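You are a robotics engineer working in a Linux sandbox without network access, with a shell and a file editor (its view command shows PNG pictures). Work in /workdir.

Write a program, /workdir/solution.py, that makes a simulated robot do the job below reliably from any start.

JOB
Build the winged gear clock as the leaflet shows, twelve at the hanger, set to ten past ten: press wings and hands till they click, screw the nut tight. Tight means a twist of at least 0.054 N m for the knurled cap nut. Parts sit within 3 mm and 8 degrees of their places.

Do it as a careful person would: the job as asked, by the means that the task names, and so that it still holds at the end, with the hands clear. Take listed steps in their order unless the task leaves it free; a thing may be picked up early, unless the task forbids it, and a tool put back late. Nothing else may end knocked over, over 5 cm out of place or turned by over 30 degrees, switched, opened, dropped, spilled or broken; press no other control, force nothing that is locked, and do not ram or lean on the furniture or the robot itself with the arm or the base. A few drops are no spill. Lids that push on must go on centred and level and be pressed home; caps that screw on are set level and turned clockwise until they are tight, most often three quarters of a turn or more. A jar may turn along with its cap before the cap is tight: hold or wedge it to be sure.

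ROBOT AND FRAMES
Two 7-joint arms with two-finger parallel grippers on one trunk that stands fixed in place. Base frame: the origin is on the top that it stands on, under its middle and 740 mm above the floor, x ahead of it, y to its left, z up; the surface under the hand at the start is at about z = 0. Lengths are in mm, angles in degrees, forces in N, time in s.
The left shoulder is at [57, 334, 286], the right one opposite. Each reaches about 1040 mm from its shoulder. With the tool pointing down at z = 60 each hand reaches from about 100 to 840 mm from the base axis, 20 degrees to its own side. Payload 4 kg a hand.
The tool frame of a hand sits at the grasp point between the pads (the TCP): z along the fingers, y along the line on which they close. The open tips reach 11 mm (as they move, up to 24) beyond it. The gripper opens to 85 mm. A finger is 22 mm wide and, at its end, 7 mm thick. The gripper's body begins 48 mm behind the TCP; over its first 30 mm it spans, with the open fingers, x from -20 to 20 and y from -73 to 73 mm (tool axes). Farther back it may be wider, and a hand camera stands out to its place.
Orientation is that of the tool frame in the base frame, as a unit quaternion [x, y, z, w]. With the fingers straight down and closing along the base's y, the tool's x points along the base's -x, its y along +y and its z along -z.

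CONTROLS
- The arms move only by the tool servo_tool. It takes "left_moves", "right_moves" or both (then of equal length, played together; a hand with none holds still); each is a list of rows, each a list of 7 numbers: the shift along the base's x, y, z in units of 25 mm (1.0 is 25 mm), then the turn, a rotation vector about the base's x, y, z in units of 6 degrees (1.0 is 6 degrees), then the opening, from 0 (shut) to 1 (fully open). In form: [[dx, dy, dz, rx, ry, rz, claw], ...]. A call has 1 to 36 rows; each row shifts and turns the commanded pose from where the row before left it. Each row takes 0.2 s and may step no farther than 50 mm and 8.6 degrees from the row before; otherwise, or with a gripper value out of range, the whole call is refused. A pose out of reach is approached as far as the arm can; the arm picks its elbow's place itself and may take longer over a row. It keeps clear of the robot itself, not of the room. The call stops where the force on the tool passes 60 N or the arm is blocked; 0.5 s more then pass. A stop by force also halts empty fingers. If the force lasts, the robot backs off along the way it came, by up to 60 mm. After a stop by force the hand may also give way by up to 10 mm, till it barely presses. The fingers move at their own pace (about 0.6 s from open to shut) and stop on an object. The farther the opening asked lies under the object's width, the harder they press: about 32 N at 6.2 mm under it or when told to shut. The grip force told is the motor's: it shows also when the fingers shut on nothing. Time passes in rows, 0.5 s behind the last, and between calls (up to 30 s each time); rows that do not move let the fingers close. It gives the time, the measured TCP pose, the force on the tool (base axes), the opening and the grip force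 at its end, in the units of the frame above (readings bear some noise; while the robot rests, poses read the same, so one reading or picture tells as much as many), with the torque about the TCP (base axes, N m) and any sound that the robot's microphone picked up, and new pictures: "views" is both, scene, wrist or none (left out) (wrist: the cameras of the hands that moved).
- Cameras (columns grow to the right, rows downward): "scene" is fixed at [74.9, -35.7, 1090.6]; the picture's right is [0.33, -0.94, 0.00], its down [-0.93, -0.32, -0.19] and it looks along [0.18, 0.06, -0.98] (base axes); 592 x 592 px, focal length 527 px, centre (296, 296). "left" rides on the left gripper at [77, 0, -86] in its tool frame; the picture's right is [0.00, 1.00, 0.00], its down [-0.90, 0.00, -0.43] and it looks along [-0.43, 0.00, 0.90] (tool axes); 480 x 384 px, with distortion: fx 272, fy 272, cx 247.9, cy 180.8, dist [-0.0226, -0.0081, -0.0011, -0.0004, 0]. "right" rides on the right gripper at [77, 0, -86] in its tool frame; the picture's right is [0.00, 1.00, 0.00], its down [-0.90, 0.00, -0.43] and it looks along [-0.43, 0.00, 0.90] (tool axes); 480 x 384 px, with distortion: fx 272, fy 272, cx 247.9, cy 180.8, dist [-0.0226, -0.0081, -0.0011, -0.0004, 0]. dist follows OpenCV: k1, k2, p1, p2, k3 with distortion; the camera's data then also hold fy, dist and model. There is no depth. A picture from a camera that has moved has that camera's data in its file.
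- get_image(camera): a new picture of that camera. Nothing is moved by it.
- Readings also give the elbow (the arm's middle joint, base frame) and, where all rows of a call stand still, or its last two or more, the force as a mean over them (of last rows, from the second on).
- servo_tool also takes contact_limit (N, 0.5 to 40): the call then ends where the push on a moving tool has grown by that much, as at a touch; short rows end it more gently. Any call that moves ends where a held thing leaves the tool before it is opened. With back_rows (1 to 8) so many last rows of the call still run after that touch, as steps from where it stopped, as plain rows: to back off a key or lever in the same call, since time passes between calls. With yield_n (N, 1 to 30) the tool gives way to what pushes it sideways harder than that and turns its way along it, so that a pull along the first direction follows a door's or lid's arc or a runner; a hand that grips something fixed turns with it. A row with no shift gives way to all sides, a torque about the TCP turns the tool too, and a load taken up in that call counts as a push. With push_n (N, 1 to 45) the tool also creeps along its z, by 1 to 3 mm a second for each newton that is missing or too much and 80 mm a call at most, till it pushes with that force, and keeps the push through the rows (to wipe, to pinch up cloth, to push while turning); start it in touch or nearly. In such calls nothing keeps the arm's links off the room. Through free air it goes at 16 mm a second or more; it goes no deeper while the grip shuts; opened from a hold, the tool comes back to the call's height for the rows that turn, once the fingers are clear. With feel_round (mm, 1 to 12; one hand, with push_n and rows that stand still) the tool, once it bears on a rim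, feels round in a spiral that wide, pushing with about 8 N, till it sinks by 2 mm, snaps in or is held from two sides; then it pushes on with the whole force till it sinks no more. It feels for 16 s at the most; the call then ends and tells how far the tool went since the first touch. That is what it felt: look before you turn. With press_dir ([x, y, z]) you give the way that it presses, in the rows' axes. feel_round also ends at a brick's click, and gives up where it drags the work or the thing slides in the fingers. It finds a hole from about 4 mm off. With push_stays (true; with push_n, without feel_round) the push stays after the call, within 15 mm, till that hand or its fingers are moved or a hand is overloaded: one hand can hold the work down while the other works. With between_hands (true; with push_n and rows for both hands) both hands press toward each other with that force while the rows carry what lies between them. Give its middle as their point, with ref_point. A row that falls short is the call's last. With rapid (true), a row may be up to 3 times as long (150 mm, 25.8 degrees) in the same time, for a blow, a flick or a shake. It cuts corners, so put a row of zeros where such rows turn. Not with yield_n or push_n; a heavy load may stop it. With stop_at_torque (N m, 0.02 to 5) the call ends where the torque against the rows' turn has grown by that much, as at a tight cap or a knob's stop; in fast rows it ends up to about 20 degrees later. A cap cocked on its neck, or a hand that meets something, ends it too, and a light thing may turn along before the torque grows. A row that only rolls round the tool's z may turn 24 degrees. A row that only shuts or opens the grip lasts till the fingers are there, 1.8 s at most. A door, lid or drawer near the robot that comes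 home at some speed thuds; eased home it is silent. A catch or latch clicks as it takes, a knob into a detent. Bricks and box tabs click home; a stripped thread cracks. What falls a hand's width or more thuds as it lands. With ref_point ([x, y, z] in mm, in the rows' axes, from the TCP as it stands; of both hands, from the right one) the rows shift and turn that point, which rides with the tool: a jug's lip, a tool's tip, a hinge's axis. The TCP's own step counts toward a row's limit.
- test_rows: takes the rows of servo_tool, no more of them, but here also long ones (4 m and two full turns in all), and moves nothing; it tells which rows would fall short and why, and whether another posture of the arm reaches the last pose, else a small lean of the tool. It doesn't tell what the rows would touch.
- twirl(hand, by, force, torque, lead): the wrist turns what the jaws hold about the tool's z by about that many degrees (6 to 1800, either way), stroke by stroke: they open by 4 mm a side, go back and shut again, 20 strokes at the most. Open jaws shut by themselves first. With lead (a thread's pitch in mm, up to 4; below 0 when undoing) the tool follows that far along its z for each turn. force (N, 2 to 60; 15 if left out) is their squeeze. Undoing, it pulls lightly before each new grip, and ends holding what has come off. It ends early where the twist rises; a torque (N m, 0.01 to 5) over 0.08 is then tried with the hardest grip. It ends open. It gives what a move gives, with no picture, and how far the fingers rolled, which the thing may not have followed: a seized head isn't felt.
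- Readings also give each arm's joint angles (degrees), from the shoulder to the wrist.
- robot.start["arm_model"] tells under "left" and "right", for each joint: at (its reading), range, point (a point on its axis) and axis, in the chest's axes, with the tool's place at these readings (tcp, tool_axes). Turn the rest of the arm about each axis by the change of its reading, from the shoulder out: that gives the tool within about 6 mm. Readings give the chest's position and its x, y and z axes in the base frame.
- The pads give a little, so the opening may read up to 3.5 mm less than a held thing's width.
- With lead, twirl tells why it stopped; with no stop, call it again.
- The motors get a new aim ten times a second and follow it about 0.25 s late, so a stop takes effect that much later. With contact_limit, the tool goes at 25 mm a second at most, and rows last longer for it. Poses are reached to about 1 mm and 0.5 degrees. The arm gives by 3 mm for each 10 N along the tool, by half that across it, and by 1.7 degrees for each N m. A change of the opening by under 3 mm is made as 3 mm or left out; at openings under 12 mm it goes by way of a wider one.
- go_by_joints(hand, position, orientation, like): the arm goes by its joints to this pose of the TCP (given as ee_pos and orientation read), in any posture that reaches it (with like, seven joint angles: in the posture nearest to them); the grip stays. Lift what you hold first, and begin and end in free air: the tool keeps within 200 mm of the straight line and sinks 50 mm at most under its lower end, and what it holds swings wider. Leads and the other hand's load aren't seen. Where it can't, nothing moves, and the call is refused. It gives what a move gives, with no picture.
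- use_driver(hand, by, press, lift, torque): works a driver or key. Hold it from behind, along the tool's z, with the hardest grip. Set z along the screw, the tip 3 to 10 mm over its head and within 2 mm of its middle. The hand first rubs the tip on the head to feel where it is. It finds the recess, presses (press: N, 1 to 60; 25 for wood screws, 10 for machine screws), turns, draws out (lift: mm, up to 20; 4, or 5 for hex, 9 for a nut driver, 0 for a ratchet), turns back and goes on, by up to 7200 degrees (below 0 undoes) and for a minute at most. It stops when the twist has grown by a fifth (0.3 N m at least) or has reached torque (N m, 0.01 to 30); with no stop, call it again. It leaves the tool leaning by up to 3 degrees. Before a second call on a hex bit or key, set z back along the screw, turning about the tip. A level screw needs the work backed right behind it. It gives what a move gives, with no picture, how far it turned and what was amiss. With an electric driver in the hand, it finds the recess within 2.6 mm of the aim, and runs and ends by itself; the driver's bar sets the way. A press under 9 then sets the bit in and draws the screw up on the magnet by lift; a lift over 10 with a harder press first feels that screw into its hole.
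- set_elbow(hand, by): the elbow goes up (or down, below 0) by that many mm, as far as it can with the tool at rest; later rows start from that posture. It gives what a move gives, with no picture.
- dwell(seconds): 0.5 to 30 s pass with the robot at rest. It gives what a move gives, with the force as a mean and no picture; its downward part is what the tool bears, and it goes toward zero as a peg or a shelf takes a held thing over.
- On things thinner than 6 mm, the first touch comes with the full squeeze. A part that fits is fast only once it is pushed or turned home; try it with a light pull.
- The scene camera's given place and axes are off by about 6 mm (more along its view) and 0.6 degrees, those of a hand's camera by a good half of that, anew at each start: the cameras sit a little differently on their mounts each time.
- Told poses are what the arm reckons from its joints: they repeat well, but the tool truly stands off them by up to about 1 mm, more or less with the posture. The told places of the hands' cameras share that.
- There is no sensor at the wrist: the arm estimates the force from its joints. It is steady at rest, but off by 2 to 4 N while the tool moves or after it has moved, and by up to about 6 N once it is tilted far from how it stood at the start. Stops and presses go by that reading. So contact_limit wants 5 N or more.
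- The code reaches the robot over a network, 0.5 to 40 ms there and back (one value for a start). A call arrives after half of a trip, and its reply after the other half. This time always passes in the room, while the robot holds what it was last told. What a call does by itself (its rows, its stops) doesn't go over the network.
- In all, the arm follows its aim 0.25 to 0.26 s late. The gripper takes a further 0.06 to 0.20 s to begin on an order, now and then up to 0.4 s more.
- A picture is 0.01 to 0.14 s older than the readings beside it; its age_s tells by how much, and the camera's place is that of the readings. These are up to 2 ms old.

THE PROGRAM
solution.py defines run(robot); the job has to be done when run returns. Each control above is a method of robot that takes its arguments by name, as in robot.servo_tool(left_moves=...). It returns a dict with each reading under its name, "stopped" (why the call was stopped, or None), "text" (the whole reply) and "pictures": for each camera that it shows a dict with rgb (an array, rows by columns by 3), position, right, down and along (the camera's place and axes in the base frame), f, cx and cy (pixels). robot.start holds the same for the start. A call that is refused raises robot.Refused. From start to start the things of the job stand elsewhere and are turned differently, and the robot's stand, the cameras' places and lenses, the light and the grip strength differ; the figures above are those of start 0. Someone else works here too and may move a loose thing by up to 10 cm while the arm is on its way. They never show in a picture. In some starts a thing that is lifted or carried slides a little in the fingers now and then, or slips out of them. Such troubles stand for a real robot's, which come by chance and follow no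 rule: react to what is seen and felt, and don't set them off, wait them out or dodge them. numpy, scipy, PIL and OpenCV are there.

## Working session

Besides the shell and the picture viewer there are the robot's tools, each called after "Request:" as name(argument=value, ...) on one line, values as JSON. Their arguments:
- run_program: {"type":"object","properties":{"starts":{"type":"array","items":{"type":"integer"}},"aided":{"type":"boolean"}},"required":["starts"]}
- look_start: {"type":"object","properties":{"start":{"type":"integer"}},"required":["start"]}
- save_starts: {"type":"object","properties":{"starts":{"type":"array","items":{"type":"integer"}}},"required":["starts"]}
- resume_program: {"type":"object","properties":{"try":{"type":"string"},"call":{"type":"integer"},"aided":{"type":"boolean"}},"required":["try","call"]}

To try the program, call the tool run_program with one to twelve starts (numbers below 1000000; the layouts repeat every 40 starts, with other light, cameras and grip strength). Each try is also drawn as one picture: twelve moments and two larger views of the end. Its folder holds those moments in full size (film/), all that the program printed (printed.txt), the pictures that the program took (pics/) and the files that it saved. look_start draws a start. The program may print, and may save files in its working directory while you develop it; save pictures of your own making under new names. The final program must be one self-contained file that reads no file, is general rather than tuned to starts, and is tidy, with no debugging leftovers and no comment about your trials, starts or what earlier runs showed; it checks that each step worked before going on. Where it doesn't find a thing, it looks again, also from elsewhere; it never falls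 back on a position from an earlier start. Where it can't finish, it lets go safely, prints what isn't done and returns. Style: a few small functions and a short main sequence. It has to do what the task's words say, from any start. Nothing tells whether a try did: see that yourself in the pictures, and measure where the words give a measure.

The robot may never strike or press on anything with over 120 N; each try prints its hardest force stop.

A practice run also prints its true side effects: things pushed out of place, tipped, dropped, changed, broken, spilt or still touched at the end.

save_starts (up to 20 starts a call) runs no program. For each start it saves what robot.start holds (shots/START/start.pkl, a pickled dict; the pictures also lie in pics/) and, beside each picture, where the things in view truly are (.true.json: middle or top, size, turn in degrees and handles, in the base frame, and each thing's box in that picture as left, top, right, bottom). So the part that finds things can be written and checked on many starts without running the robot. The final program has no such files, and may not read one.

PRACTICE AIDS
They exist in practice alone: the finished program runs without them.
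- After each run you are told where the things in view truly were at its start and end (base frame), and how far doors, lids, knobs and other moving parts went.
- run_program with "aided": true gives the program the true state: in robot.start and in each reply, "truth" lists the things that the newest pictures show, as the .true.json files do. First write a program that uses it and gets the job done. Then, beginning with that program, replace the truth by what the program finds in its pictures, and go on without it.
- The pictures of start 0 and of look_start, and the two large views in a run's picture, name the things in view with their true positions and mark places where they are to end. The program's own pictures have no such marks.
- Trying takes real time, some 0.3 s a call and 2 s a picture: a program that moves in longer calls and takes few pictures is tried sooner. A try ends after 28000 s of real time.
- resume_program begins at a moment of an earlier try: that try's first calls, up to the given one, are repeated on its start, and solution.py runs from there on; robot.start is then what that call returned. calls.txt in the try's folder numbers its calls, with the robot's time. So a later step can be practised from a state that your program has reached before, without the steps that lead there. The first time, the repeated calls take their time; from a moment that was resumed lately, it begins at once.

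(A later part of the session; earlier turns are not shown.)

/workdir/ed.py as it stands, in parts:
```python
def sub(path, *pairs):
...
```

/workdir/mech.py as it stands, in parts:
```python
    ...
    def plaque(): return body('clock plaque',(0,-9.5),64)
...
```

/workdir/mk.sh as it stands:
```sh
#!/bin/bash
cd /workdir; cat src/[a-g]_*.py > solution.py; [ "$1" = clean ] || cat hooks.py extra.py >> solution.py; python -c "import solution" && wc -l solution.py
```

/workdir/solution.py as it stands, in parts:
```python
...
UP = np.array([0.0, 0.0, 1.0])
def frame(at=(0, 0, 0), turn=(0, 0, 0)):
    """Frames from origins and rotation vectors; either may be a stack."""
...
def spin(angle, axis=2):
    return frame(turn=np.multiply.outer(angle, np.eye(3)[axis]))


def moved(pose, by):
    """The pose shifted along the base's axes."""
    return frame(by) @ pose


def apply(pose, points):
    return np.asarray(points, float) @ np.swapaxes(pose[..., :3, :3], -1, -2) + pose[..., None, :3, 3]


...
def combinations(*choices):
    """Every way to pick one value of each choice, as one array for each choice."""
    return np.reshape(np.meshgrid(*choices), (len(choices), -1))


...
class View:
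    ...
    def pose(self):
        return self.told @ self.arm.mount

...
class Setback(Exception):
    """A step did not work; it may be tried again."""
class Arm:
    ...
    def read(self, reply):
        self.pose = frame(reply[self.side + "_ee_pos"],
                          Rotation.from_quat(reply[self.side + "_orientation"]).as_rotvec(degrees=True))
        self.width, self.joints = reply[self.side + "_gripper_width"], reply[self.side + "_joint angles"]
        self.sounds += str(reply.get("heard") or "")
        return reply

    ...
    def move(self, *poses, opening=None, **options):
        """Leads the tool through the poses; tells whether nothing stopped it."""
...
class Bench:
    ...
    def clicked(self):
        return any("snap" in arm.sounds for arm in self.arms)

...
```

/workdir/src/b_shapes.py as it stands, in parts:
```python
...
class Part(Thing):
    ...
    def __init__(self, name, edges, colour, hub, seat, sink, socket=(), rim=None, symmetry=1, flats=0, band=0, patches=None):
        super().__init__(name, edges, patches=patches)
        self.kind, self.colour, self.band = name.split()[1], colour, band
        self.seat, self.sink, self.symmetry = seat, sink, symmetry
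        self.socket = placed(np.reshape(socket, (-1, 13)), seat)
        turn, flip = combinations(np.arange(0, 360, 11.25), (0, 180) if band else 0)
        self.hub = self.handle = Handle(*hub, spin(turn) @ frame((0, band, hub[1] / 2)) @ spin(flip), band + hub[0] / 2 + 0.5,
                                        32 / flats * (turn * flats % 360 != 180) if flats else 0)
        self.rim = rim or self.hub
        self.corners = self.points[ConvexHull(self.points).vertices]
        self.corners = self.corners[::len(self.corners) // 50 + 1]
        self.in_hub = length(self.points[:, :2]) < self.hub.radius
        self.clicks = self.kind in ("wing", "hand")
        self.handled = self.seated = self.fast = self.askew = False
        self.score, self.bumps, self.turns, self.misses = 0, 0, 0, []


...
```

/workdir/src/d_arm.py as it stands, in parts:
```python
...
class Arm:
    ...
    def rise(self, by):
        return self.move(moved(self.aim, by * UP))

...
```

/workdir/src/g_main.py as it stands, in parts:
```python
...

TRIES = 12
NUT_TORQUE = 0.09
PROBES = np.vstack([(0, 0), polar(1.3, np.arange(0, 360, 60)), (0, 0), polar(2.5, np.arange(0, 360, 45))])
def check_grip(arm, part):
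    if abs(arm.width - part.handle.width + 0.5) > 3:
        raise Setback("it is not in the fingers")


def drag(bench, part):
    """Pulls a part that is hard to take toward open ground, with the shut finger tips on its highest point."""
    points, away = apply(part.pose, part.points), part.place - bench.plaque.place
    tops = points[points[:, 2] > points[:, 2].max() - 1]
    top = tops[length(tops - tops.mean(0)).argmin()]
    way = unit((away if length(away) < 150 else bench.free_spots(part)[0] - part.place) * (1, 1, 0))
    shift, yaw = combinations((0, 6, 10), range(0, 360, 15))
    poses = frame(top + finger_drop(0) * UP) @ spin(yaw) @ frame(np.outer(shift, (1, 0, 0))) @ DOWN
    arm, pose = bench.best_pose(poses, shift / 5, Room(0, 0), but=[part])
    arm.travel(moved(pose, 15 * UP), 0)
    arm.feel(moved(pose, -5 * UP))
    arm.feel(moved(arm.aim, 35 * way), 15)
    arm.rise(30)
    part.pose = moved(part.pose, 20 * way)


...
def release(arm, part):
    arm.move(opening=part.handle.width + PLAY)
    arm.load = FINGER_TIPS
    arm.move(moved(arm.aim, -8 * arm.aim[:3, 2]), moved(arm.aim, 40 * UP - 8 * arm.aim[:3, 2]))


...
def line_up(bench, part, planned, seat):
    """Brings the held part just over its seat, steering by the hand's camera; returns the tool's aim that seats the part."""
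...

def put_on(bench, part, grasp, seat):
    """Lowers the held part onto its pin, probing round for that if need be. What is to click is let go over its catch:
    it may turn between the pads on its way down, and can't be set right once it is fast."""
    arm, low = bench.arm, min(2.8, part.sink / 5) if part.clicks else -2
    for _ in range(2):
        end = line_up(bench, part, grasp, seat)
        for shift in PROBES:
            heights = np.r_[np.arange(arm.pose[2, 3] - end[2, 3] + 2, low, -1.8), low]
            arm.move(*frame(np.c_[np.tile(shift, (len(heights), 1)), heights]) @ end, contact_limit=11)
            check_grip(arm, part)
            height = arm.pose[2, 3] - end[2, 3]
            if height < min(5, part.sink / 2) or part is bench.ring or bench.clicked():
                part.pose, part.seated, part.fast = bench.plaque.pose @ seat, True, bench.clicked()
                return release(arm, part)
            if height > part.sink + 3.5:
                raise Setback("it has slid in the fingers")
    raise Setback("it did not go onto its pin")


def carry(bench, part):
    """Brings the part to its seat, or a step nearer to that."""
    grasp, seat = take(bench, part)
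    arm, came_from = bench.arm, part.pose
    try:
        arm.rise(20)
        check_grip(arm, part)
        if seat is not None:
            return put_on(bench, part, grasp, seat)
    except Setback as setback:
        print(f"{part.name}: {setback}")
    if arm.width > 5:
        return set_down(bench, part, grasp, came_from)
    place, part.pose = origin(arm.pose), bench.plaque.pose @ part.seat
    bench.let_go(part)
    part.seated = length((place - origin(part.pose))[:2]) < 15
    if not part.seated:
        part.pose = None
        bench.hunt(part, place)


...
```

```bash
cd /workdir; for r in runs/01[6-9]_start*; do echo "== $r"; awk '/=========== cap nut/{f=1} f' $r/log.txt | grep "contact_limit': 11\|misfit\|fit_held" | cut -c1-170 | head -12; done | head -230
```

```text
== runs/016_start1
== runs/016_start10
== runs/016_start12
== runs/016_start19
== runs/016_start20
== runs/016_start24
== runs/016_start25
== runs/016_start27
== runs/016_start3
== runs/016_start30
== runs/016_start37
== runs/016_start4
== runs/017_start1
== runs/018_start10
 789  1510     fit_held #153 0.31 hub [ 1.1 -1.6 19.9] turned [-0.1 -0.   1.9] w 17.6 | on seat [ 1.7  2.1 18.6] -1.8 err [-1.2  0.3  0.8] t0/0 y-0
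 792  1513     fit_held #154 0.27 hub [ 1.2 -1.1 19.9] turned [-0.   1.2  0.6] w 17.6 | on seat [0.5 0.2 9.5] 1.2 err [-0.9  0.1  0.7] t1/0 y0
 795  1517    move #154 {'contact_limit': 11}  off [ 0.3 -0.2  2. ] F [-0.9  1.2  5. ]
 804  1531    misfit #156 cap nut 0.40 [ 0.5 -0.   1. ] tilt 0.9 yaw 13.8 err [-0.7  0.5  1.2] t1/0 y-0
 823  1736    misfit #159 cap nut 0.42 [ 0.2  0.  -4.3] tilt 0.6 yaw -12.9 err [-0.5  0.4  0.9] t1/0 y-0
== runs/018_start11
 662  1236     fit_held #129 0.34 hub [-1.   1.6 18.5] turned [-0.  -0.7 -0.8] w 17.9 | on seat [ 2.   1.7 19.5] 0.6 err [-0.2 -1.9  1.7] t1/0 y0
 665  1238     fit_held #130 0.38 hub [-1.   1.4 18.4] turned [-0.1 -0.2  2.5] w 17.9 | on seat [ 1.2 -0.3  9.1] -3.0 err [-0.1 -2.   1.2] t0/0 y0
 668  1243    move #130 {'contact_limit': 11}  off [-0.2 -0.3  2.9] F [-1.2  1.9  7.7]
 677  1256    misfit #132 cap nut 0.41 [-0.1  0.5  1.1] tilt 1.0 yaw 12.6 err [-0.8 -2.2  1.1] t1/0 y-0
 696  1462    misfit #135 cap nut 0.44 [-0.2 -0.2 -4. ] tilt 2.0 yaw 11.0 err [-0.8 -1.8  1. ] t2/0 y0
== runs/018_start14
 732  1313     fit_held #141 0.30 hub [ 0.1  0.3 20.1] turned [0.  1.7 1.4] w 17.6 | on seat [-0.5  0.5 20.1] -1.5 err [-1.   0.8 -0.8] t1/0 y-0
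 735  1315     fit_held #142 0.29 hub [ 0.1  0.3 20.1] turned [-0.1  0.4  1.3] w 17.6 | on seat [0.2 0.1 9.9] -0.1 err [-0.5  1.2  0. ] t2/2 y-0
 738  1319    move #142 {'contact_limit': 11}  off [-0.1 -0.3  1.3] F [-0.7  1.2  5.3]
 747  1330    misfit #144 cap nut 0.41 [-0.5  0.  -0.8] tilt 0.6 yaw -10.0 err [-0.9 -0.1 -0.6] t1/0 y0
 766  1537    misfit #147 cap nut 0.40 [-0.5 -0.  -5.5] tilt 0.8 yaw -6.7 err [-0.9 -0.  -0.3] t1/0 y0
== runs/018_start15
 694  1268     fit_held #132 0.33 hub [-0.8  0.9 18.5] turned [0.  1.4 7.8] w 17.6 | on seat [ 1.   1.1 20. ] -7.8 err [-0.3 -0.9  1. ] t1/1 y0
 697  1270     fit_held #133 0.26 hub [-0.8  0.3 18.4] turned [0.  0.8 0.6] w 17.6 | on seat [-0.2 -0.6  9.3] 7.1 err [-0.2 -0.4  1.7] t1/1 y0
 700  1274    move #133 {'contact_limit': 11} touch off [0.2 0.4 2.9] F [ 0.  -1.5  1.4]
 709  1286    misfit #135 cap nut 0.42 [-0.2 -0.2  1.1] tilt 1.0 yaw -14.0 err [-0.7 -0.8  1.3] t1/0 y-0
 732  1508    misfit #138 cap nut 0.43 [ 0.   0.1 -4. ] tilt 1.5 yaw 10.1 err [ 0.1 -1.   1.2] t2/0 y0
== runs/018_start21
 800  1532     fit_held #160 0.32 hub [ 0.7  0.2 19.5] turned [ 0.   0.7 -1.1] w 17.6 | on seat [-0.5  1.1 18.9] 0.9 err [ 0.2 -0.7  1.1] t0/0 y-0
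 803  1534     fit_held #161 0.32 hub [ 0.7  0.  19.5] turned [ 0.   0.8 -1.3] w 17.6 | on seat [0.1 0.3 9.5] 0.0 err [ 0.5 -0.7  0.7] t0/1 y-0
 806  1539    move #161 {'contact_limit': 11} touch off [-0.4 -0.4  3.1] F [-2.3 -0.5  1.1]
 815  1549    misfit #163 cap nut 0.43 [-0.1 -0.1  0.7] tilt 0.4 yaw 14.5 err [-0.5 -0.5  0.7] t0/0 y0
 834  1754    misfit #166 cap nut 0.40 [-0.3  0.2 -4.1] tilt 1.9 yaw -8.9 err [0. 0. 1.] t2/0 y0
== runs/018_start23
 767  1449     fit_held #157 0.29 hub [ 0.2 -1.1 19.2] turned [-0.  -0.5  1.2] w 17.6 | on seat [ 0.6  1.3 18.8] -1.2 err [1.  0.9 0.8] t0/0 y-0
 770  1451     fit_held #158 0.29 hub [ 0.2 -1.  19.6] turned [0.1 0.1 6.5] w 17.6 | on seat [ 0.1 -0.   9.4] -5.2 err [0.5 1.6 0.6] t1/0 y-0
 773  1456    move #158 {'contact_limit': 11}  off [-0.1  0.2  2.3] F [-2.2 -0.2  6.9]
 782  1468    misfit #160 cap nut 0.43 [0.2 0.  0.9] tilt 0.1 yaw -13.8 err [0.3 0.8 1. ] t0/0 y0
 801  1675    misfit #163 cap nut 0.43 [ 0.5 -0.2 -3.9] tilt 0.9 yaw -4.1 err [0.6 0.7 1.2] t1/0 y-0
== runs/018_start27
 666  1226     fit_held #124 0.23 hub [ 2.5 -0.5 20.8] turned [-0.1 -0.3  0.7] w 18.1 | on seat [-2.1 -1.5 17.8] -0.7 err [ 0.2 -2.1  5.9] t0/1 y0
 669  1228     fit_held #125 0.20 hub [ 3.  -0.2 21.2] turned [  0.1   0.8 -10.2] w 18.1 | on seat [-0.7 -0.   9.4] 10.7 err [ 0.1 -3.1  5.7] t1/1 y-0
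 672  1232    move #125 {'contact_limit': 11} touch off [ 0.3 -0.  10.7] F [0.7 0.1 0.9]
 673  1234    move #125 {'contact_limit': 11} touch off [-0.2  0.5 10.8] F [0.6 0.5 0.6]
 674  1236    move #125 {'contact_limit': 11} touch off [ 0.4  0.  10.7] F [-0.3  0.4  0.6]
 675  1238    move #125 {'contact_limit': 11} touch off [-0.2 -0.8 10.4] F [-0.7 -0.6  0.5]
 676  1240    move #125 {'contact_limit': 11} touch off [-0.   0.7 10.4] F [-0.5 -1.   0.5]
 677  1242    move #125 {'contact_limit': 11} touch off [-0.1 -0.1 10.4] F [-0.4 -0.6  0.8]
 678  1245    move #125 {'contact_limit': 11} touch off [ 0.5  0.4 10.6] F [-0.9 -0.8  0.3]
 679  1247    move #125 {'contact_limit': 11} touch off [-0.5 -0.8 10.6] F [-1.4 -0.7  0.3]
 680  1249    move #125 {'contact_limit': 11} touch off [ 0.4  1.  10.4] F [-0.8 -1.2  1.1]
 681  1251    move #125 {'contact_limit': 11} touch off [-0.4 -0.7 10.5] F [-0.7 -1.2  1.6]
== runs/018_start28
 656  1190     fit_held #129 0.32 hub [ 0.1 -0.9 20.1] turned [-0.   0.4 -1.5] w 17.6 | on seat [-0.6 -0.6 19.3] 1.5 err [-1.3  0.4  0.5] t1/1 y0
 659  1193     fit_held #130 0.32 hub [-0.  -1.2 20. ] turned [-0.  -0.3 -8.3] w 17.6 | on seat [ 0.2 -0.6  9.4] 6.8 err [-0.9 -0.   0.3] t1/0 y0
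 662  1197    move #130 {'contact_limit': 11}  off [-0.2  0.   2.3] F [-1.8 -1.6  4.9]
 671  1211    misfit #132 cap nut 0.49 [-0.3  0.2  0.9] tilt 1.0 yaw -6.5 err [0.1 0.8 1. ] t1/0 y0
 690  1420    misfit #135 cap nut 0.49 [-0.   0.5 -3.4] tilt 0.4 yaw -1.4 err [0.2 1.1 1.7] t0/0 y0
== runs/018_start29
 794  1464     fit_held #154 0.37 hub [-0.5 -0.3 18.7] turned [-0.1 -0.2  1.2] w 17.5 | on seat [ 0.1 -0.  19.9] -1.3 err [-0.7 -0.5  0. ] t0/1 y-0
 797  1467     fit_held #155 0.28 hub [-0.4 -0.3 18.7] turned [0.2 0.6 0. ] w 17.5 | on seat [ 0.1  0.6 10. ] 1.0 err [-0.7 -0.9 -0. ] t1/0 y-0
 800  1471    move #155 {'contact_limit': 11}  off [ 0.3 -0.2  2.3] F [-0.9 -2.8  4.4]
 809  1483    misfit #157 cap nut 0.49 [ 0.1 -0.1  0.2] tilt 0.3 yaw 5.5 err [-0.9 -0.7  0.3] t0/0 y-0
 828  1690    misfit #160 cap nut 0.44 [-0.3 -0.1 -4.2] tilt 2.1 yaw 3.3 err [-0.7 -1.3  0.8] t2/0 y-0
== runs/018_start3
 921  1760     fit_held #175 0.33 hub [-0.3  0.1 18.8] turned [-0.  -0.7  3.2] w 18.0 | on seat [-0.3 -0.8 19.6] -3.4 err [ 0.9 -0.2  0.7] t0/0 y-0
 924  1762     fit_held #176 0.30 hub [-0.3  0.2 18.8] turned [ 0.   0.9 -3.6] w 18.0 | on seat [-1.2 -0.3 10.1] 6.7 err [ 1.  -0.   1.3] t2/1 y-0
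 927  1767    move #176 {'contact_limit': 11} touch off [-0.6  0.4  2.4] F [-0.4 -2.5  5.1]
 936  1778    misfit #178 cap nut 0.44 [-0.3  0.3  1.2] tilt 0.6 yaw 4.4 err [0.9 0.5 1.2] t1/0 y0
 956  1992    misfit #181 cap nut 0.44 [-0.4  0.1 -4.2] tilt 1.1 yaw 0.0 err [1.  0.4 0.9] t1/0 y-0
== runs/018_start37
 983  1850     fit_held #202 0.32 hub [-0.   1.4 20. ] turned [-0.1  0.6  4.8] w 17.7 | on seat [-1.2  0.8 19.2] -4.7 err [ 1.6 -2.1  0.4] t1/0 y-0
 986  1852     fit_held #203 0.30 hub [ 0.1  1.2 20.2] turned [-0.2  1.3 -2.9] w 17.7 | on seat [0.4 0.  9.1] 7.6 err [ 1.6 -2.   0.1] t1/0 y0
 989  1857    move #203 {'contact_limit': 11}  off [-0.5 -0.3  2.1] F [-0.1 -1.7  3.1]
 998  1870    misfit #205 cap nut 0.38 [-0.1  0.   0.4] tilt 1.0 yaw 8.0 err [ 1.2 -1.6  0.4] t1/0 y0
1017  2077    misfit #208 cap nut 0.39 [-0.   0.2 -4.5] tilt 0.4 yaw -1.3 err [ 1.4 -2.   0.5] t0/0 y0
== runs/018_start8
 681  1271     fit_held #136 0.34 hub [-0.7  0.6 18.9] turned [-0.1  0.4 -2.2] w 17.8 | on seat [ 0.6  0.5 19.5] 2.5 err [ 1.4 -0.3  1.5] t0/1 y0
 684  1273     fit_held #137 0.31 hub [-0.4  0.8 18.9] turned [-0.5  1.1  3.6] w 17.8 | on seat [-0.7  0.7 10. ] -5.8 err [ 1.6 -1.1  1.2] t1/1 y0
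 687  1277    move #137 {'contact_limit': 11}  off [ 1.4 -0.4  3.1] F [-1.5  0.1  9.7]
 696  1290    misfit #139 cap nut 0.44 [0.1 0.1 0. ] tilt 1.1 yaw 10.0 err [ 0.3 -0.6  0.1] t1/0 y0
 715  1497    misfit #142 cap nut 0.46 [-0.3 -0.2 -4.3] tilt 1.9 yaw 10.7 err [0.5 0.1 0.8] t2/0 y0
== runs/019_start40
 796  1493     fit_held #157 0.32 hub [ 0.   1.4 18.1] turned [0.  0.7 3.5] w 18.0 | on seat [ 1.1 -0.1 19.3] -3.7 err [2.  0.3 1.6] t1/0 y-0
 799  1495     fit_held #158 0.28 hub [ 0.   1.5 18.1] turned [0.5 0.6 2.6] w 18.0 | on seat [-0.3  0.6  8.8] 0.8 err [2.1 1.1 2.1] t1/1 y-0
 802  1499    move #158 {'contact_limit': 11}  off [0.7 0.8 3.8] F [ 1.2 -1.   9.8]
 803  1501    move #158 {'contact_limit': 11}  off [-0.6  0.8  3.8] F [-0.6  0.7  9.3]
 804  1502    move #158 {'contact_limit': 11}  off [ 0.  -0.2  3.8] F [-0.4 -3.3 10.2]
 805  1504    move #158 {'contact_limit': 11}  off [ 1.3 -0.2  3.8] F [ 1.6 -3.1  9.9]
 806  1506    move #158 {'contact_limit': 11}  off [1.4 0.1 3.6] F [ 2.9 -0.5  8.4]
 815  1517    misfit #160 cap nut 0.41 [ 0.3 -0.1  0.6] tilt 0.2 yaw 5.1 err [ 0.9 -0.1  0.9] t0/0 y-0
 834  1724    misfit #163 cap nut 0.42 [ 0.6 -0.4 -4.3] tilt 0.6 yaw 14.8 err [0.6 0.5 0.9] t1/0 y-0
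== runs/019_start42
 621  1156     fit_held #121 0.34 hub [ 0.8 -0.1 19.6] turned [ 0.3  0.9 -1.8] w 17.7 | on seat [ 1.6 -0.  19. ] 1.5 err [ 0.6 -0.   0.2] t1/0 y0
 624  1158     fit_held #122 0.29 hub [ 1.  -0.8 19.8] turned [0.1 2.  3. ] w 17.7 | on seat [1.3 0.2 9.2] -4.9 err [-0.1  0.8  0.3] t1/1 y-0
 627  1162    move #122 {'contact_limit': 11}  off [0.2 0.7 2.3] F [-0.1  0.   6.2]
 636  1174    misfit #124 cap nut 0.43 [ 0.1 -0.   1.2] tilt 0.4 yaw -3.3 err [-0.1  0.7  1.3] t0/0 y-0
 655  1382    misfit #127 cap nut 0.41 [-0.  -0.2 -4.1] tilt 1.7 yaw 12.5 err [0.5 1.3 0.9] t2/0 y0
== runs/019_start43
 681  1249     fit_held #126 0.34 hub [-0.5  0.7 19.7] turned [-0.   0.7  3.6] w 17.6 | on seat [ 1.  -0.2 19.8] -3.3 err [-0.3 -0.5 -0. ] t0/0 y-0
 684  1252     fit_held #127 0.27 hub [ 0.   1.  20.2] turned [ 0.1  2.4 -2.2] w 17.6 | on seat [-0.   0.   9.4] 6.2 err [ 0.2 -1.2 -0.5] t1/1 y0
 687  1256    move #127 {'contact_limit': 11}  off [ 0.1 -0.2  2.1] F [-0.2  0.5  6.9]
 696  1268    misfit #129 cap nut 0.43 [0.  0.4 1.1] tilt 1.3 yaw 3.4 err [ 0.7 -1.2  1.2] t1/0 y0
 715  1480    misfit #132 cap nut 0.46 [-0.1  0.2 -4.2] tilt 1.0 yaw -8.1 err [ 0.3 -1.2  0.9] t1/0 y-0
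== runs/019_start45
 646  1176     fit_held #128 0.29 hub [-0.2 -0.3 18.9] turned [0.  1.4 5.8] w 17.6 | on seat [-0.1 -0.6 19.5] -5.8 err [-0.1  0.8  1.7] t2/0 y0
 649  1178     fit_held #129 0.29 hub [-0.1 -0.2 19. ] turned [-0.1  4.  -1.6] w 17.6 | on seat [-1.  -0.3  9.1] 7.3 err [-0.7  0.9  1.2] t3/1 y0
 652  1182    move #129 {'contact_limit': 11}  off [ 0.4 -0.6  3.1] F [-1.1  0.3  3.7]
 661  1193    misfit #131 cap nut 0.38 [-0.   0.1  0.3] tilt 0.7 yaw -2.3 err [-0.8  0.5  0.4] t1/0 y0
 680  1406    misfit #134 cap nut 0.41 [ 0.  -0.2 -3.9] tilt 4.4 yaw -0.8 err [-1.1  0.9  1. ] t4/0 y0
== runs/019_start54
 668  1222     fit_held #136 0.34 hub [-0.4 -1.1 19.7] turned [ 0.   0.1 -1.9] w 18.1 | on seat [ 1.4  0.  19. ] 2.1 err [0.1 0.3 0.1] t0/1 y0
 671  1224     fit_held #137 0.35 hub [-0.1 -1.2 19.9] turned [ 0.2  0.5 -3.3] w 18.1 | on seat [0.2 0.2 8.8] 1.8 err [ 0.5  0.5 -0. ] t1/1 y0
 674  1228    move #137 {'contact_limit': 11}  off [0.1 0.8 1.7] F [-1.9  0.2  6.8]
 683  1242    misfit #139 cap nut 0.39 [0.3 0.  0.2] tilt 0.6 yaw -10.0 err [0.  0.3 0.4] t1/0 y0
 702  1451    misfit #142 cap nut 0.41 [-0.2  0.1 -4.3] tilt 1.7 yaw -6.3 err [0.6 0.1 0.9] t2/0 y0
== runs/019_start62
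 799  1493     fit_held #166 0.33 hub [-0.3 -0.2 19.8] turned [-0.2  0.6 -7. ] w 17.5 | on seat [ 0.4 -0.1 19.7] 6.9 err [0.2 0.4 0.9] t0/0 y-0
 802  1495     fit_held #167 0.31 hub [-0.4 -0.7 19.8] turned [-0.   0.6  1.7] w 17.5 | on seat [-0.  -0.6  9.9] -8.8 err [ 0.5 -0.   1.2] t0/0 y-0
 805  1499    move #167 {'contact_limit': 11}  off [0.2 0.5 3.1] F [-1.1 -3.5  6.9]
 814  1513    misfit #169 cap nut 0.44 [-0.3 -0.3  0.7] tilt 0.5 yaw -0.9 err [0.8 0.1 0.9] t1/0 y-0
 833  1718    misfit #172 cap nut 0.46 [-0.5 -0.3 -4. ] tilt 0.7 yaw 2.4 err [ 0.3 -0.1  1.3] t1/0 y-0
== runs/019_start71
 633  1158     fit_held #127 0.27 hub [ 1.7 -0.  20.3] turned [ 0.1 -0.4 -3.4] w 17.6 | on seat [-0.4  1.9 18.1] 3.0 err [ 0.1 -0.4 -0.8] t0/0 y-0
 636  1160     fit_held #128 0.26 hub [ 1.7 -0.4 20.3] turned [0.1 0.8 4.7] w 17.6 | on seat [-0.3  0.4  9.7] -8.3 err [-0.1  0.2 -0.2] t1/1 y-0
 639  1164    move #128 {'contact_limit': 11}  off [-0.9 -0.1  1.4] F [-1.6 -2.2  5. ]
 648  1175    misfit #130 cap nut 0.47 [0.  0.4 1.2] tilt 0.2 yaw 3.9 err [0.8 1.  1.4] t0/0 y-0
 667  1379    misfit #133 cap nut 0.45 [-0.2  0.3 -4.1] tilt 1.7 yaw 6.1 err [0.9 0.3 1. ] t2/0 y-0
== runs/019_start72
 624  1144     fit_held #121 0.29 hub [-0.1  0.8 18. ] turned [ 0.1 -0.2 -2. ] w 18.0 | on seat [-1.   0.2 19.2] 2.1 err [ 0.2 -0.2  1.3] t0/0 y-0
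 627  1146     fit_held #122 0.32 hub [ 0.1  0.6 18.1] turned [ 0.2 -1.3 -0.7] w 18.0 | on seat [0.3 0.3 9.5] -1.3 err [ 0.7 -0.1  1.5] t1/0 y0
 630  1151    move #122 {'contact_limit': 11}  off [0.8 0.6 3.7] F [1.2 1.4 6.4]
 639  1162    misfit #124 cap nut 0.43 [-0.1 -0.4  1.3] tilt 0.8 yaw 6.2 err [ 0.3 -0.4  1.5] t1/0 y-0
 658  1367    misfit #127 cap nut 0.45 [ 0.  -0.3 -4.1] tilt 0.5 yaw 10.7 err [0.1 0.1 1. ] t1/0 y-0
== runs/019_start73
 700  1298     fit_held #135 0.27 hub [-2.2 -0.3 17.2] turned [-0.2 -0.2  3.6] w 17.7 | on seat [-2.4 -1.8 20.4] -3.7 err [-1.3 -3.  -1.3] t0/0 y-0
 703  1300     fit_held #136 0.26 hub [-2.1 -0.2 17.6] turned [-0.1  0.7  5.1] w 17.7 | on seat [-0.1  0.2  8.5] -1.7 err [-2.1 -2.4 -2.1] t1/0 y-0
 706  1305    move #136 {'contact_limit': 11}  off [-0.2  0.1  3.1] F [-1.3 -1.   7.5]
 715  1318    misfit #138 cap nut 0.08 None
 886  1644     fit_held #165 0.24 hub [-0.2  0.  18.9] turned [-0.   0.1 -5.6] w 17.7 | on seat [ 1.1 -0.2 18.6] 5.9 err [-0.6 -0.   3.9] t0/0 y0
 889  1647     fit_held #166 0.35 hub [ 0.7 -0.2 19.6] turned [ 0.1  0.9 -3.8] w 17.7 | on seat [1.7 0.3 8.8] -1.6 err [-0.3  0.5  3.1] t1/0 y0
 892  1651    move #166 {'contact_limit': 11} touch off [0.8 0.4 6.9] F [-0.9 -2.   0.9]
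 893  1653    move #166 {'contact_limit': 11} touch off [0.9 0.1 7.5] F [-0.3 -0.1  0.6]
 894  1655    move #166 {'contact_limit': 11} touch off [-1.1 -0.   7.5] F [-0.2 -1.4  1.3]
 895  1657    move #166 {'contact_limit': 11} touch off [ 1.2 -0.8  4.3] F [-0.5 -1.9  2.9]
 896  1658    move #166 {'contact_limit': 11}  off [0.8 0.2 4.4] F [ 2.1 -3.9  8.3]
 897  1660    move #166 {'contact_limit': 11}  off [0.2 1.2 4.4] F [ 1.7 -2.3  7.9]
== runs/019_start74
 629  1129     fit_held #121 0.30 hub [ 0.6 -0.9 19.5] turned [ 0.   0.6 -0.4] w 17.7 | on seat [ 0.8 -0.5 18.4] 0.3 err [-1.7 -0.5 -0.3] t1/0 y-0
 632  1132     fit_held #122 0.31 hub [ 0.6 -1.3 19.4] turned [-0.2  0.9 -6.8] w 17.7 | on seat [ 0.2 -0.4  9.4] 6.3 err [-1.7 -0.3  0.5] t0/1 y0
 635  1136    move #122 {'contact_limit': 11}  off [0.8 0.1 2. ] F [ 2.7 -0.1  4.1]
 644  1148    misfit #124 cap nut 0.36 [-0.   0.2  0.2] tilt 1.2 yaw 8.7 err [-1.5 -1.1  0.4] t1/0 y0
 663  1356    misfit #127 cap nut 0.39 [ 0.2 -0.1 -5. ] tilt 1.5 yaw 14.7 err [-1. -1.  0.] t2/0 y0
== runs/019_start77
 695  1314     fit_held #135 0.31 hub [ 0.6  0.5 19.5] turned [ 0.6  0.4 -3.3] w 18.0 | on seat [-1.  -0.4 19.2] 3.4 err [1.1 1.1 1.2] t1/0 y0
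 698  1316     fit_held #136 0.31 hub [ 0.8  0.7 19.6] turned [ 0.1  1.8 -3.8] w 18.0 | on seat [-0.5 -0.5  9.4] 0.7 err [1.5 1.3 0.7] t1/1 y0
 701  1320    move #136 {'contact_limit': 11}  off [0.5 0.1 2.7] F [ 0.7 -2.1  4.4]
 710  1333    misfit #138 cap nut 0.48 [-0.1 -0.   0.4] tilt 1.1 yaw -2.8 err [1.2 1.3 0.7] t1/0 y0
 729  1541    misfit #141 cap nut 0.46 [-0.3 -0.4 -4.1] tilt 1.4 yaw 6.2 err [1.4 0.7 1.2] t1/0 y0
== runs/019_start79
 654  1194     fit_held #130 0.31 hub [ 0.5  0.7 19.4] turned [0.  0.1 3.8] w 18.1 | on seat [-0.6 -0.3 18.5] -4.0 err [1.4 0.7 1.6] t0/0 y-0
 657  1196     fit_held #131 0.30 hub [ 0.3  0.7 19.3] turned [-0.   0.4  3.4] w 18.1 | on seat [-0.2 -0.5  9.8] 0.4 err [0.7 0.4 1.9] t1/0 y-0
 660  1200    move #131 {'contact_limit': 11}  off [-0.6  0.3  2.9] F [-0.3 -1.9  6.3]
 669  1211    misfit #133 cap nut 0.41 [-0.1  0.1  0.6] tilt 0.7 yaw -2.9 err [0.6 0.4 0.8] t1/0 y-0
 688  1419    misfit #136 cap nut 0.43 [-0.5 -0.1 -3.6] tilt 1.1 yaw 13.1 err [0.7 0.4 1.5] t1/0 y0awk: fatal: cannot open file `runs/016_start1/log.txt' for reading: No such file or directory
awk: fatal: cannot open file `runs/016_start10/log.txt' for reading: No such file or directory
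awk: fatal: cannot open file `runs/016_start12/log.txt' for reading: No such file or directory
awk: fatal: cannot open file `runs/016_start19/log.txt' for reading: No such file or directory
awk: fatal: cannot open file `runs/016_start20/log.txt' for reading: No such file or directory
awk: fatal: cannot open file `runs/016_start24/log.txt' for reading: No such file or directory
awk: fatal: cannot open file `runs/016_start25/log.txt' for reading: No such file or directory
awk: fatal: cannot open file `runs/016_start27/log.txt' for reading: No such file or directory
awk: fatal: cannot open file `runs/016_start3/log.txt' for reading: No such file or directory
awk: fatal: cannot open file `runs/016_start30/log.txt' for reading: No such file or directory
awk: fatal: cannot open file `runs/016_start37/log.txt' for reading: No such file or directory
awk: fatal: cannot open file `runs/016_start4/log.txt' for reading: No such file or directory
awk: fatal: cannot open file `runs/017_start1/log.txt' for reading: No such file or directory
```

```bash
cd /workdir; cp -r src src_old6; cat ed.py; cat > /tmp/e.py <<'EOF'
import sys; sys.path.insert(0,'/workdir')
from ed import sub
s=open('/workdir/src/g_main.py').read()
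a=s.index('def put_on('); b=s.index('def carry(')
s=s[:a]+'''def probe(arm, part, end, shift):
    """Lowers the held part, that far aside, till it touches; returns how high it then is over its seat."""
    low = min(2.8, part.sink / 5) if part.clicks else -2
    heights = np.r_[np.arange(arm.pose[2, 3] - end[2, 3] + 2, low, -1.8), low]
    arm.move(*frame(np.c_[np.tile(shift, (len(heights), 1)), heights]) @ end, contact_limit=11)
    check_grip(arm, part)
    height = arm.pose[2, 3] - end[2, 3]
    if height > part.sink + 3.5 and part.kind != "ring":
        raise Setback("it has slid in the fingers")
    return height


def put_on(bench, part, grasp, seat):
    """Lowers the held part onto its pin, probing round for that if need be. What is to click is let go over its catch:
    it may turn between the pads on its way down, and can't be set right once it is fast.
    The nut sinks only a little onto its thread, so it first touches the arbor's tip with its face to gauge the height."""
    arm = bench.arm
    for _ in range(2):
        end = line_up(bench, part, grasp, seat)
        if part.kind == "nut":
            end = moved(end, (probe(arm, part, end, 5 * end[:2, 1]) - part.sink) * UP)
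            arm.move(moved(arm.aim, (arm.pose[2, 3] + 3 - arm.aim[2, 3]) * UP))
        for shift in PROBES:
            if probe(arm, part, end, shift) < min(5, part.sink / 2) or part.kind == "ring" or bench.clicked():
                part.pose, part.seated, part.fast = bench.plaque.pose @ seat, True, bench.clicked()
                return release(arm, part)
    raise Setback("it did not go onto its pin")


'''+s[b:]
open('/workdir/src/g_main.py','w').write(s)
sub('/workdir/src/g_main.py',
 ('TRIES = 12','TRIES = 16'),
 ('''    """Pulls a part that is hard to take toward open ground, with the shut finger tips on its highest point."""''',
  '''    """Pulls a part that is hard to take, with the shut finger tips on its highest point: toward open ground, or else aside."""'''),
 ('''    shift, yaw = combinations((0, 6, 10), range(0, 360, 15))
    poses = frame(top''','''    way, part.drags = apply(spin((0, 0, 80, -80)[part.drags % 4]), [way])[0], part.drags + 1
    shift, yaw = combinations((0, 6, 10), range(0, 360, 15))
    poses = frame(top'''))
sub('/workdir/src/b_shapes.py',
 ('self.score, self.bumps, self.turns, self.misses = 0, 0, 0, []','self.score, self.bumps, self.drags, self.turns, self.misses = 0, 0, 0, 0, []'))
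EOF
python /tmp/e.py; ./mk.sh; diff -r src src_old6; python -m pyflakes src/*.py 2>&1 | head -3; python -m vulture solution.py 2>&1 | head
```

```text
def sub(path, *pairs):
    s=open(path).read()
    for a,b in pairs:
        if isinstance(a,tuple):
            i=s.index(a[0]); j=s.index(a[1],i+1) if a[1] else len(s); s=s[:i]+b+s[j:]
        else:
            assert s.count(a)==1,(path,a,s.count(a)); s=s.replace(a,b)
    open(path,'w').write(s)
1544 solution.py
diff -r src/b_shapes.py src_old6/b_shapes.py
152c152
<         self.score, self.bumps, self.drags, self.turns, self.misses = 0, 0, 0, 0, []
---
>         self.score, self.bumps, self.turns, self.misses = 0, 0, 0, []
diff -r src/g_main.py src_old6/g_main.py
5c5
< TRIES = 16
---
> TRIES = 12
16c16
<     """Pulls a part that is hard to take, with the shut finger tips on its highest point: toward open ground, or else aside."""
---
>     """Pulls a part that is hard to take toward open ground, with the shut finger tips on its highest point."""
21d20
<     way, part.drags = apply(spin((0, 0, 80, -80)[part.drags % 4]), [way])[0], part.drags + 1
106,117d104
< def probe(arm, part, end, shift):
<     """Lowers the held part, that far aside, till it touches; returns how high it then is over its seat."""
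<     low = min(2.8, part.sink / 5) if part.clicks else -2
<     heights = np.r_[np.arange(arm.pose[2, 3] - end[2, 3] + 2, low, -1.8), low]
<     arm.move(*frame(np.c_[np.tile(shift, (len(heights), 1)), heights]) @ end, contact_limit=11)
<     check_grip(arm, part)
<     height = arm.pose[2, 3] - end[2, 3]
<     if height > part.sink + 3.5 and part.kind != "ring":
<         raise Setback("it has slid in the fingers")
<     return height
< 
< 
120,122c107,108
<     it may turn between the pads on its way down, and can't be set right once it is fast.
<     The nut sinks only a little onto its thread, so it first touches the arbor's tip with its face to gauge the height."""
<     arm = bench.arm
---
>     it may turn between the pads on its way down, and can't be set right once it is fast."""
>     arm, low = bench.arm, min(2.8, part.sink / 5) if part.clicks else -2
125,127d110
<         if part.kind == "nut":
<             end = moved(end, (probe(arm, part, end, 5 * end[:2, 1]) - part.sink) * UP)
<             arm.move(moved(arm.aim, (arm.pose[2, 3] + 3 - arm.aim[2, 3]) * UP))
129c112,116
<             if probe(arm, part, end, shift) < min(5, part.sink / 2) or part.kind == "ring" or bench.clicked():
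---
>             heights = np.r_[np.arange(arm.pose[2, 3] - end[2, 3] + 2, low, -1.8), low]
>             arm.move(*frame(np.c_[np.tile(shift, (len(heights), 1)), heights]) @ end, contact_limit=11)
>             check_grip(arm, part)
>             height = arm.pose[2, 3] - end[2, 3]
>             if height < min(5, part.sink / 2) or part is bench.ring or bench.clicked():
131a119,120
>             if height > part.sink + 3.5:
>                 raise Setback("it has slid in the fingers")
python3.13: No module named pyflakes
python3.13: No module named vulture
```

```bash
cd /workdir; python - <<'EOF'
from ed import sub
sub('src/g_main.py',('            arm.move(moved(arm.aim, (arm.pose[2, 3] + 3 - arm.aim[2, 3]) * UP))\n','            arm.rise(6)\n'))
EOF
./mk.sh; cat extra.py
```

```text
1544 solution.py
```

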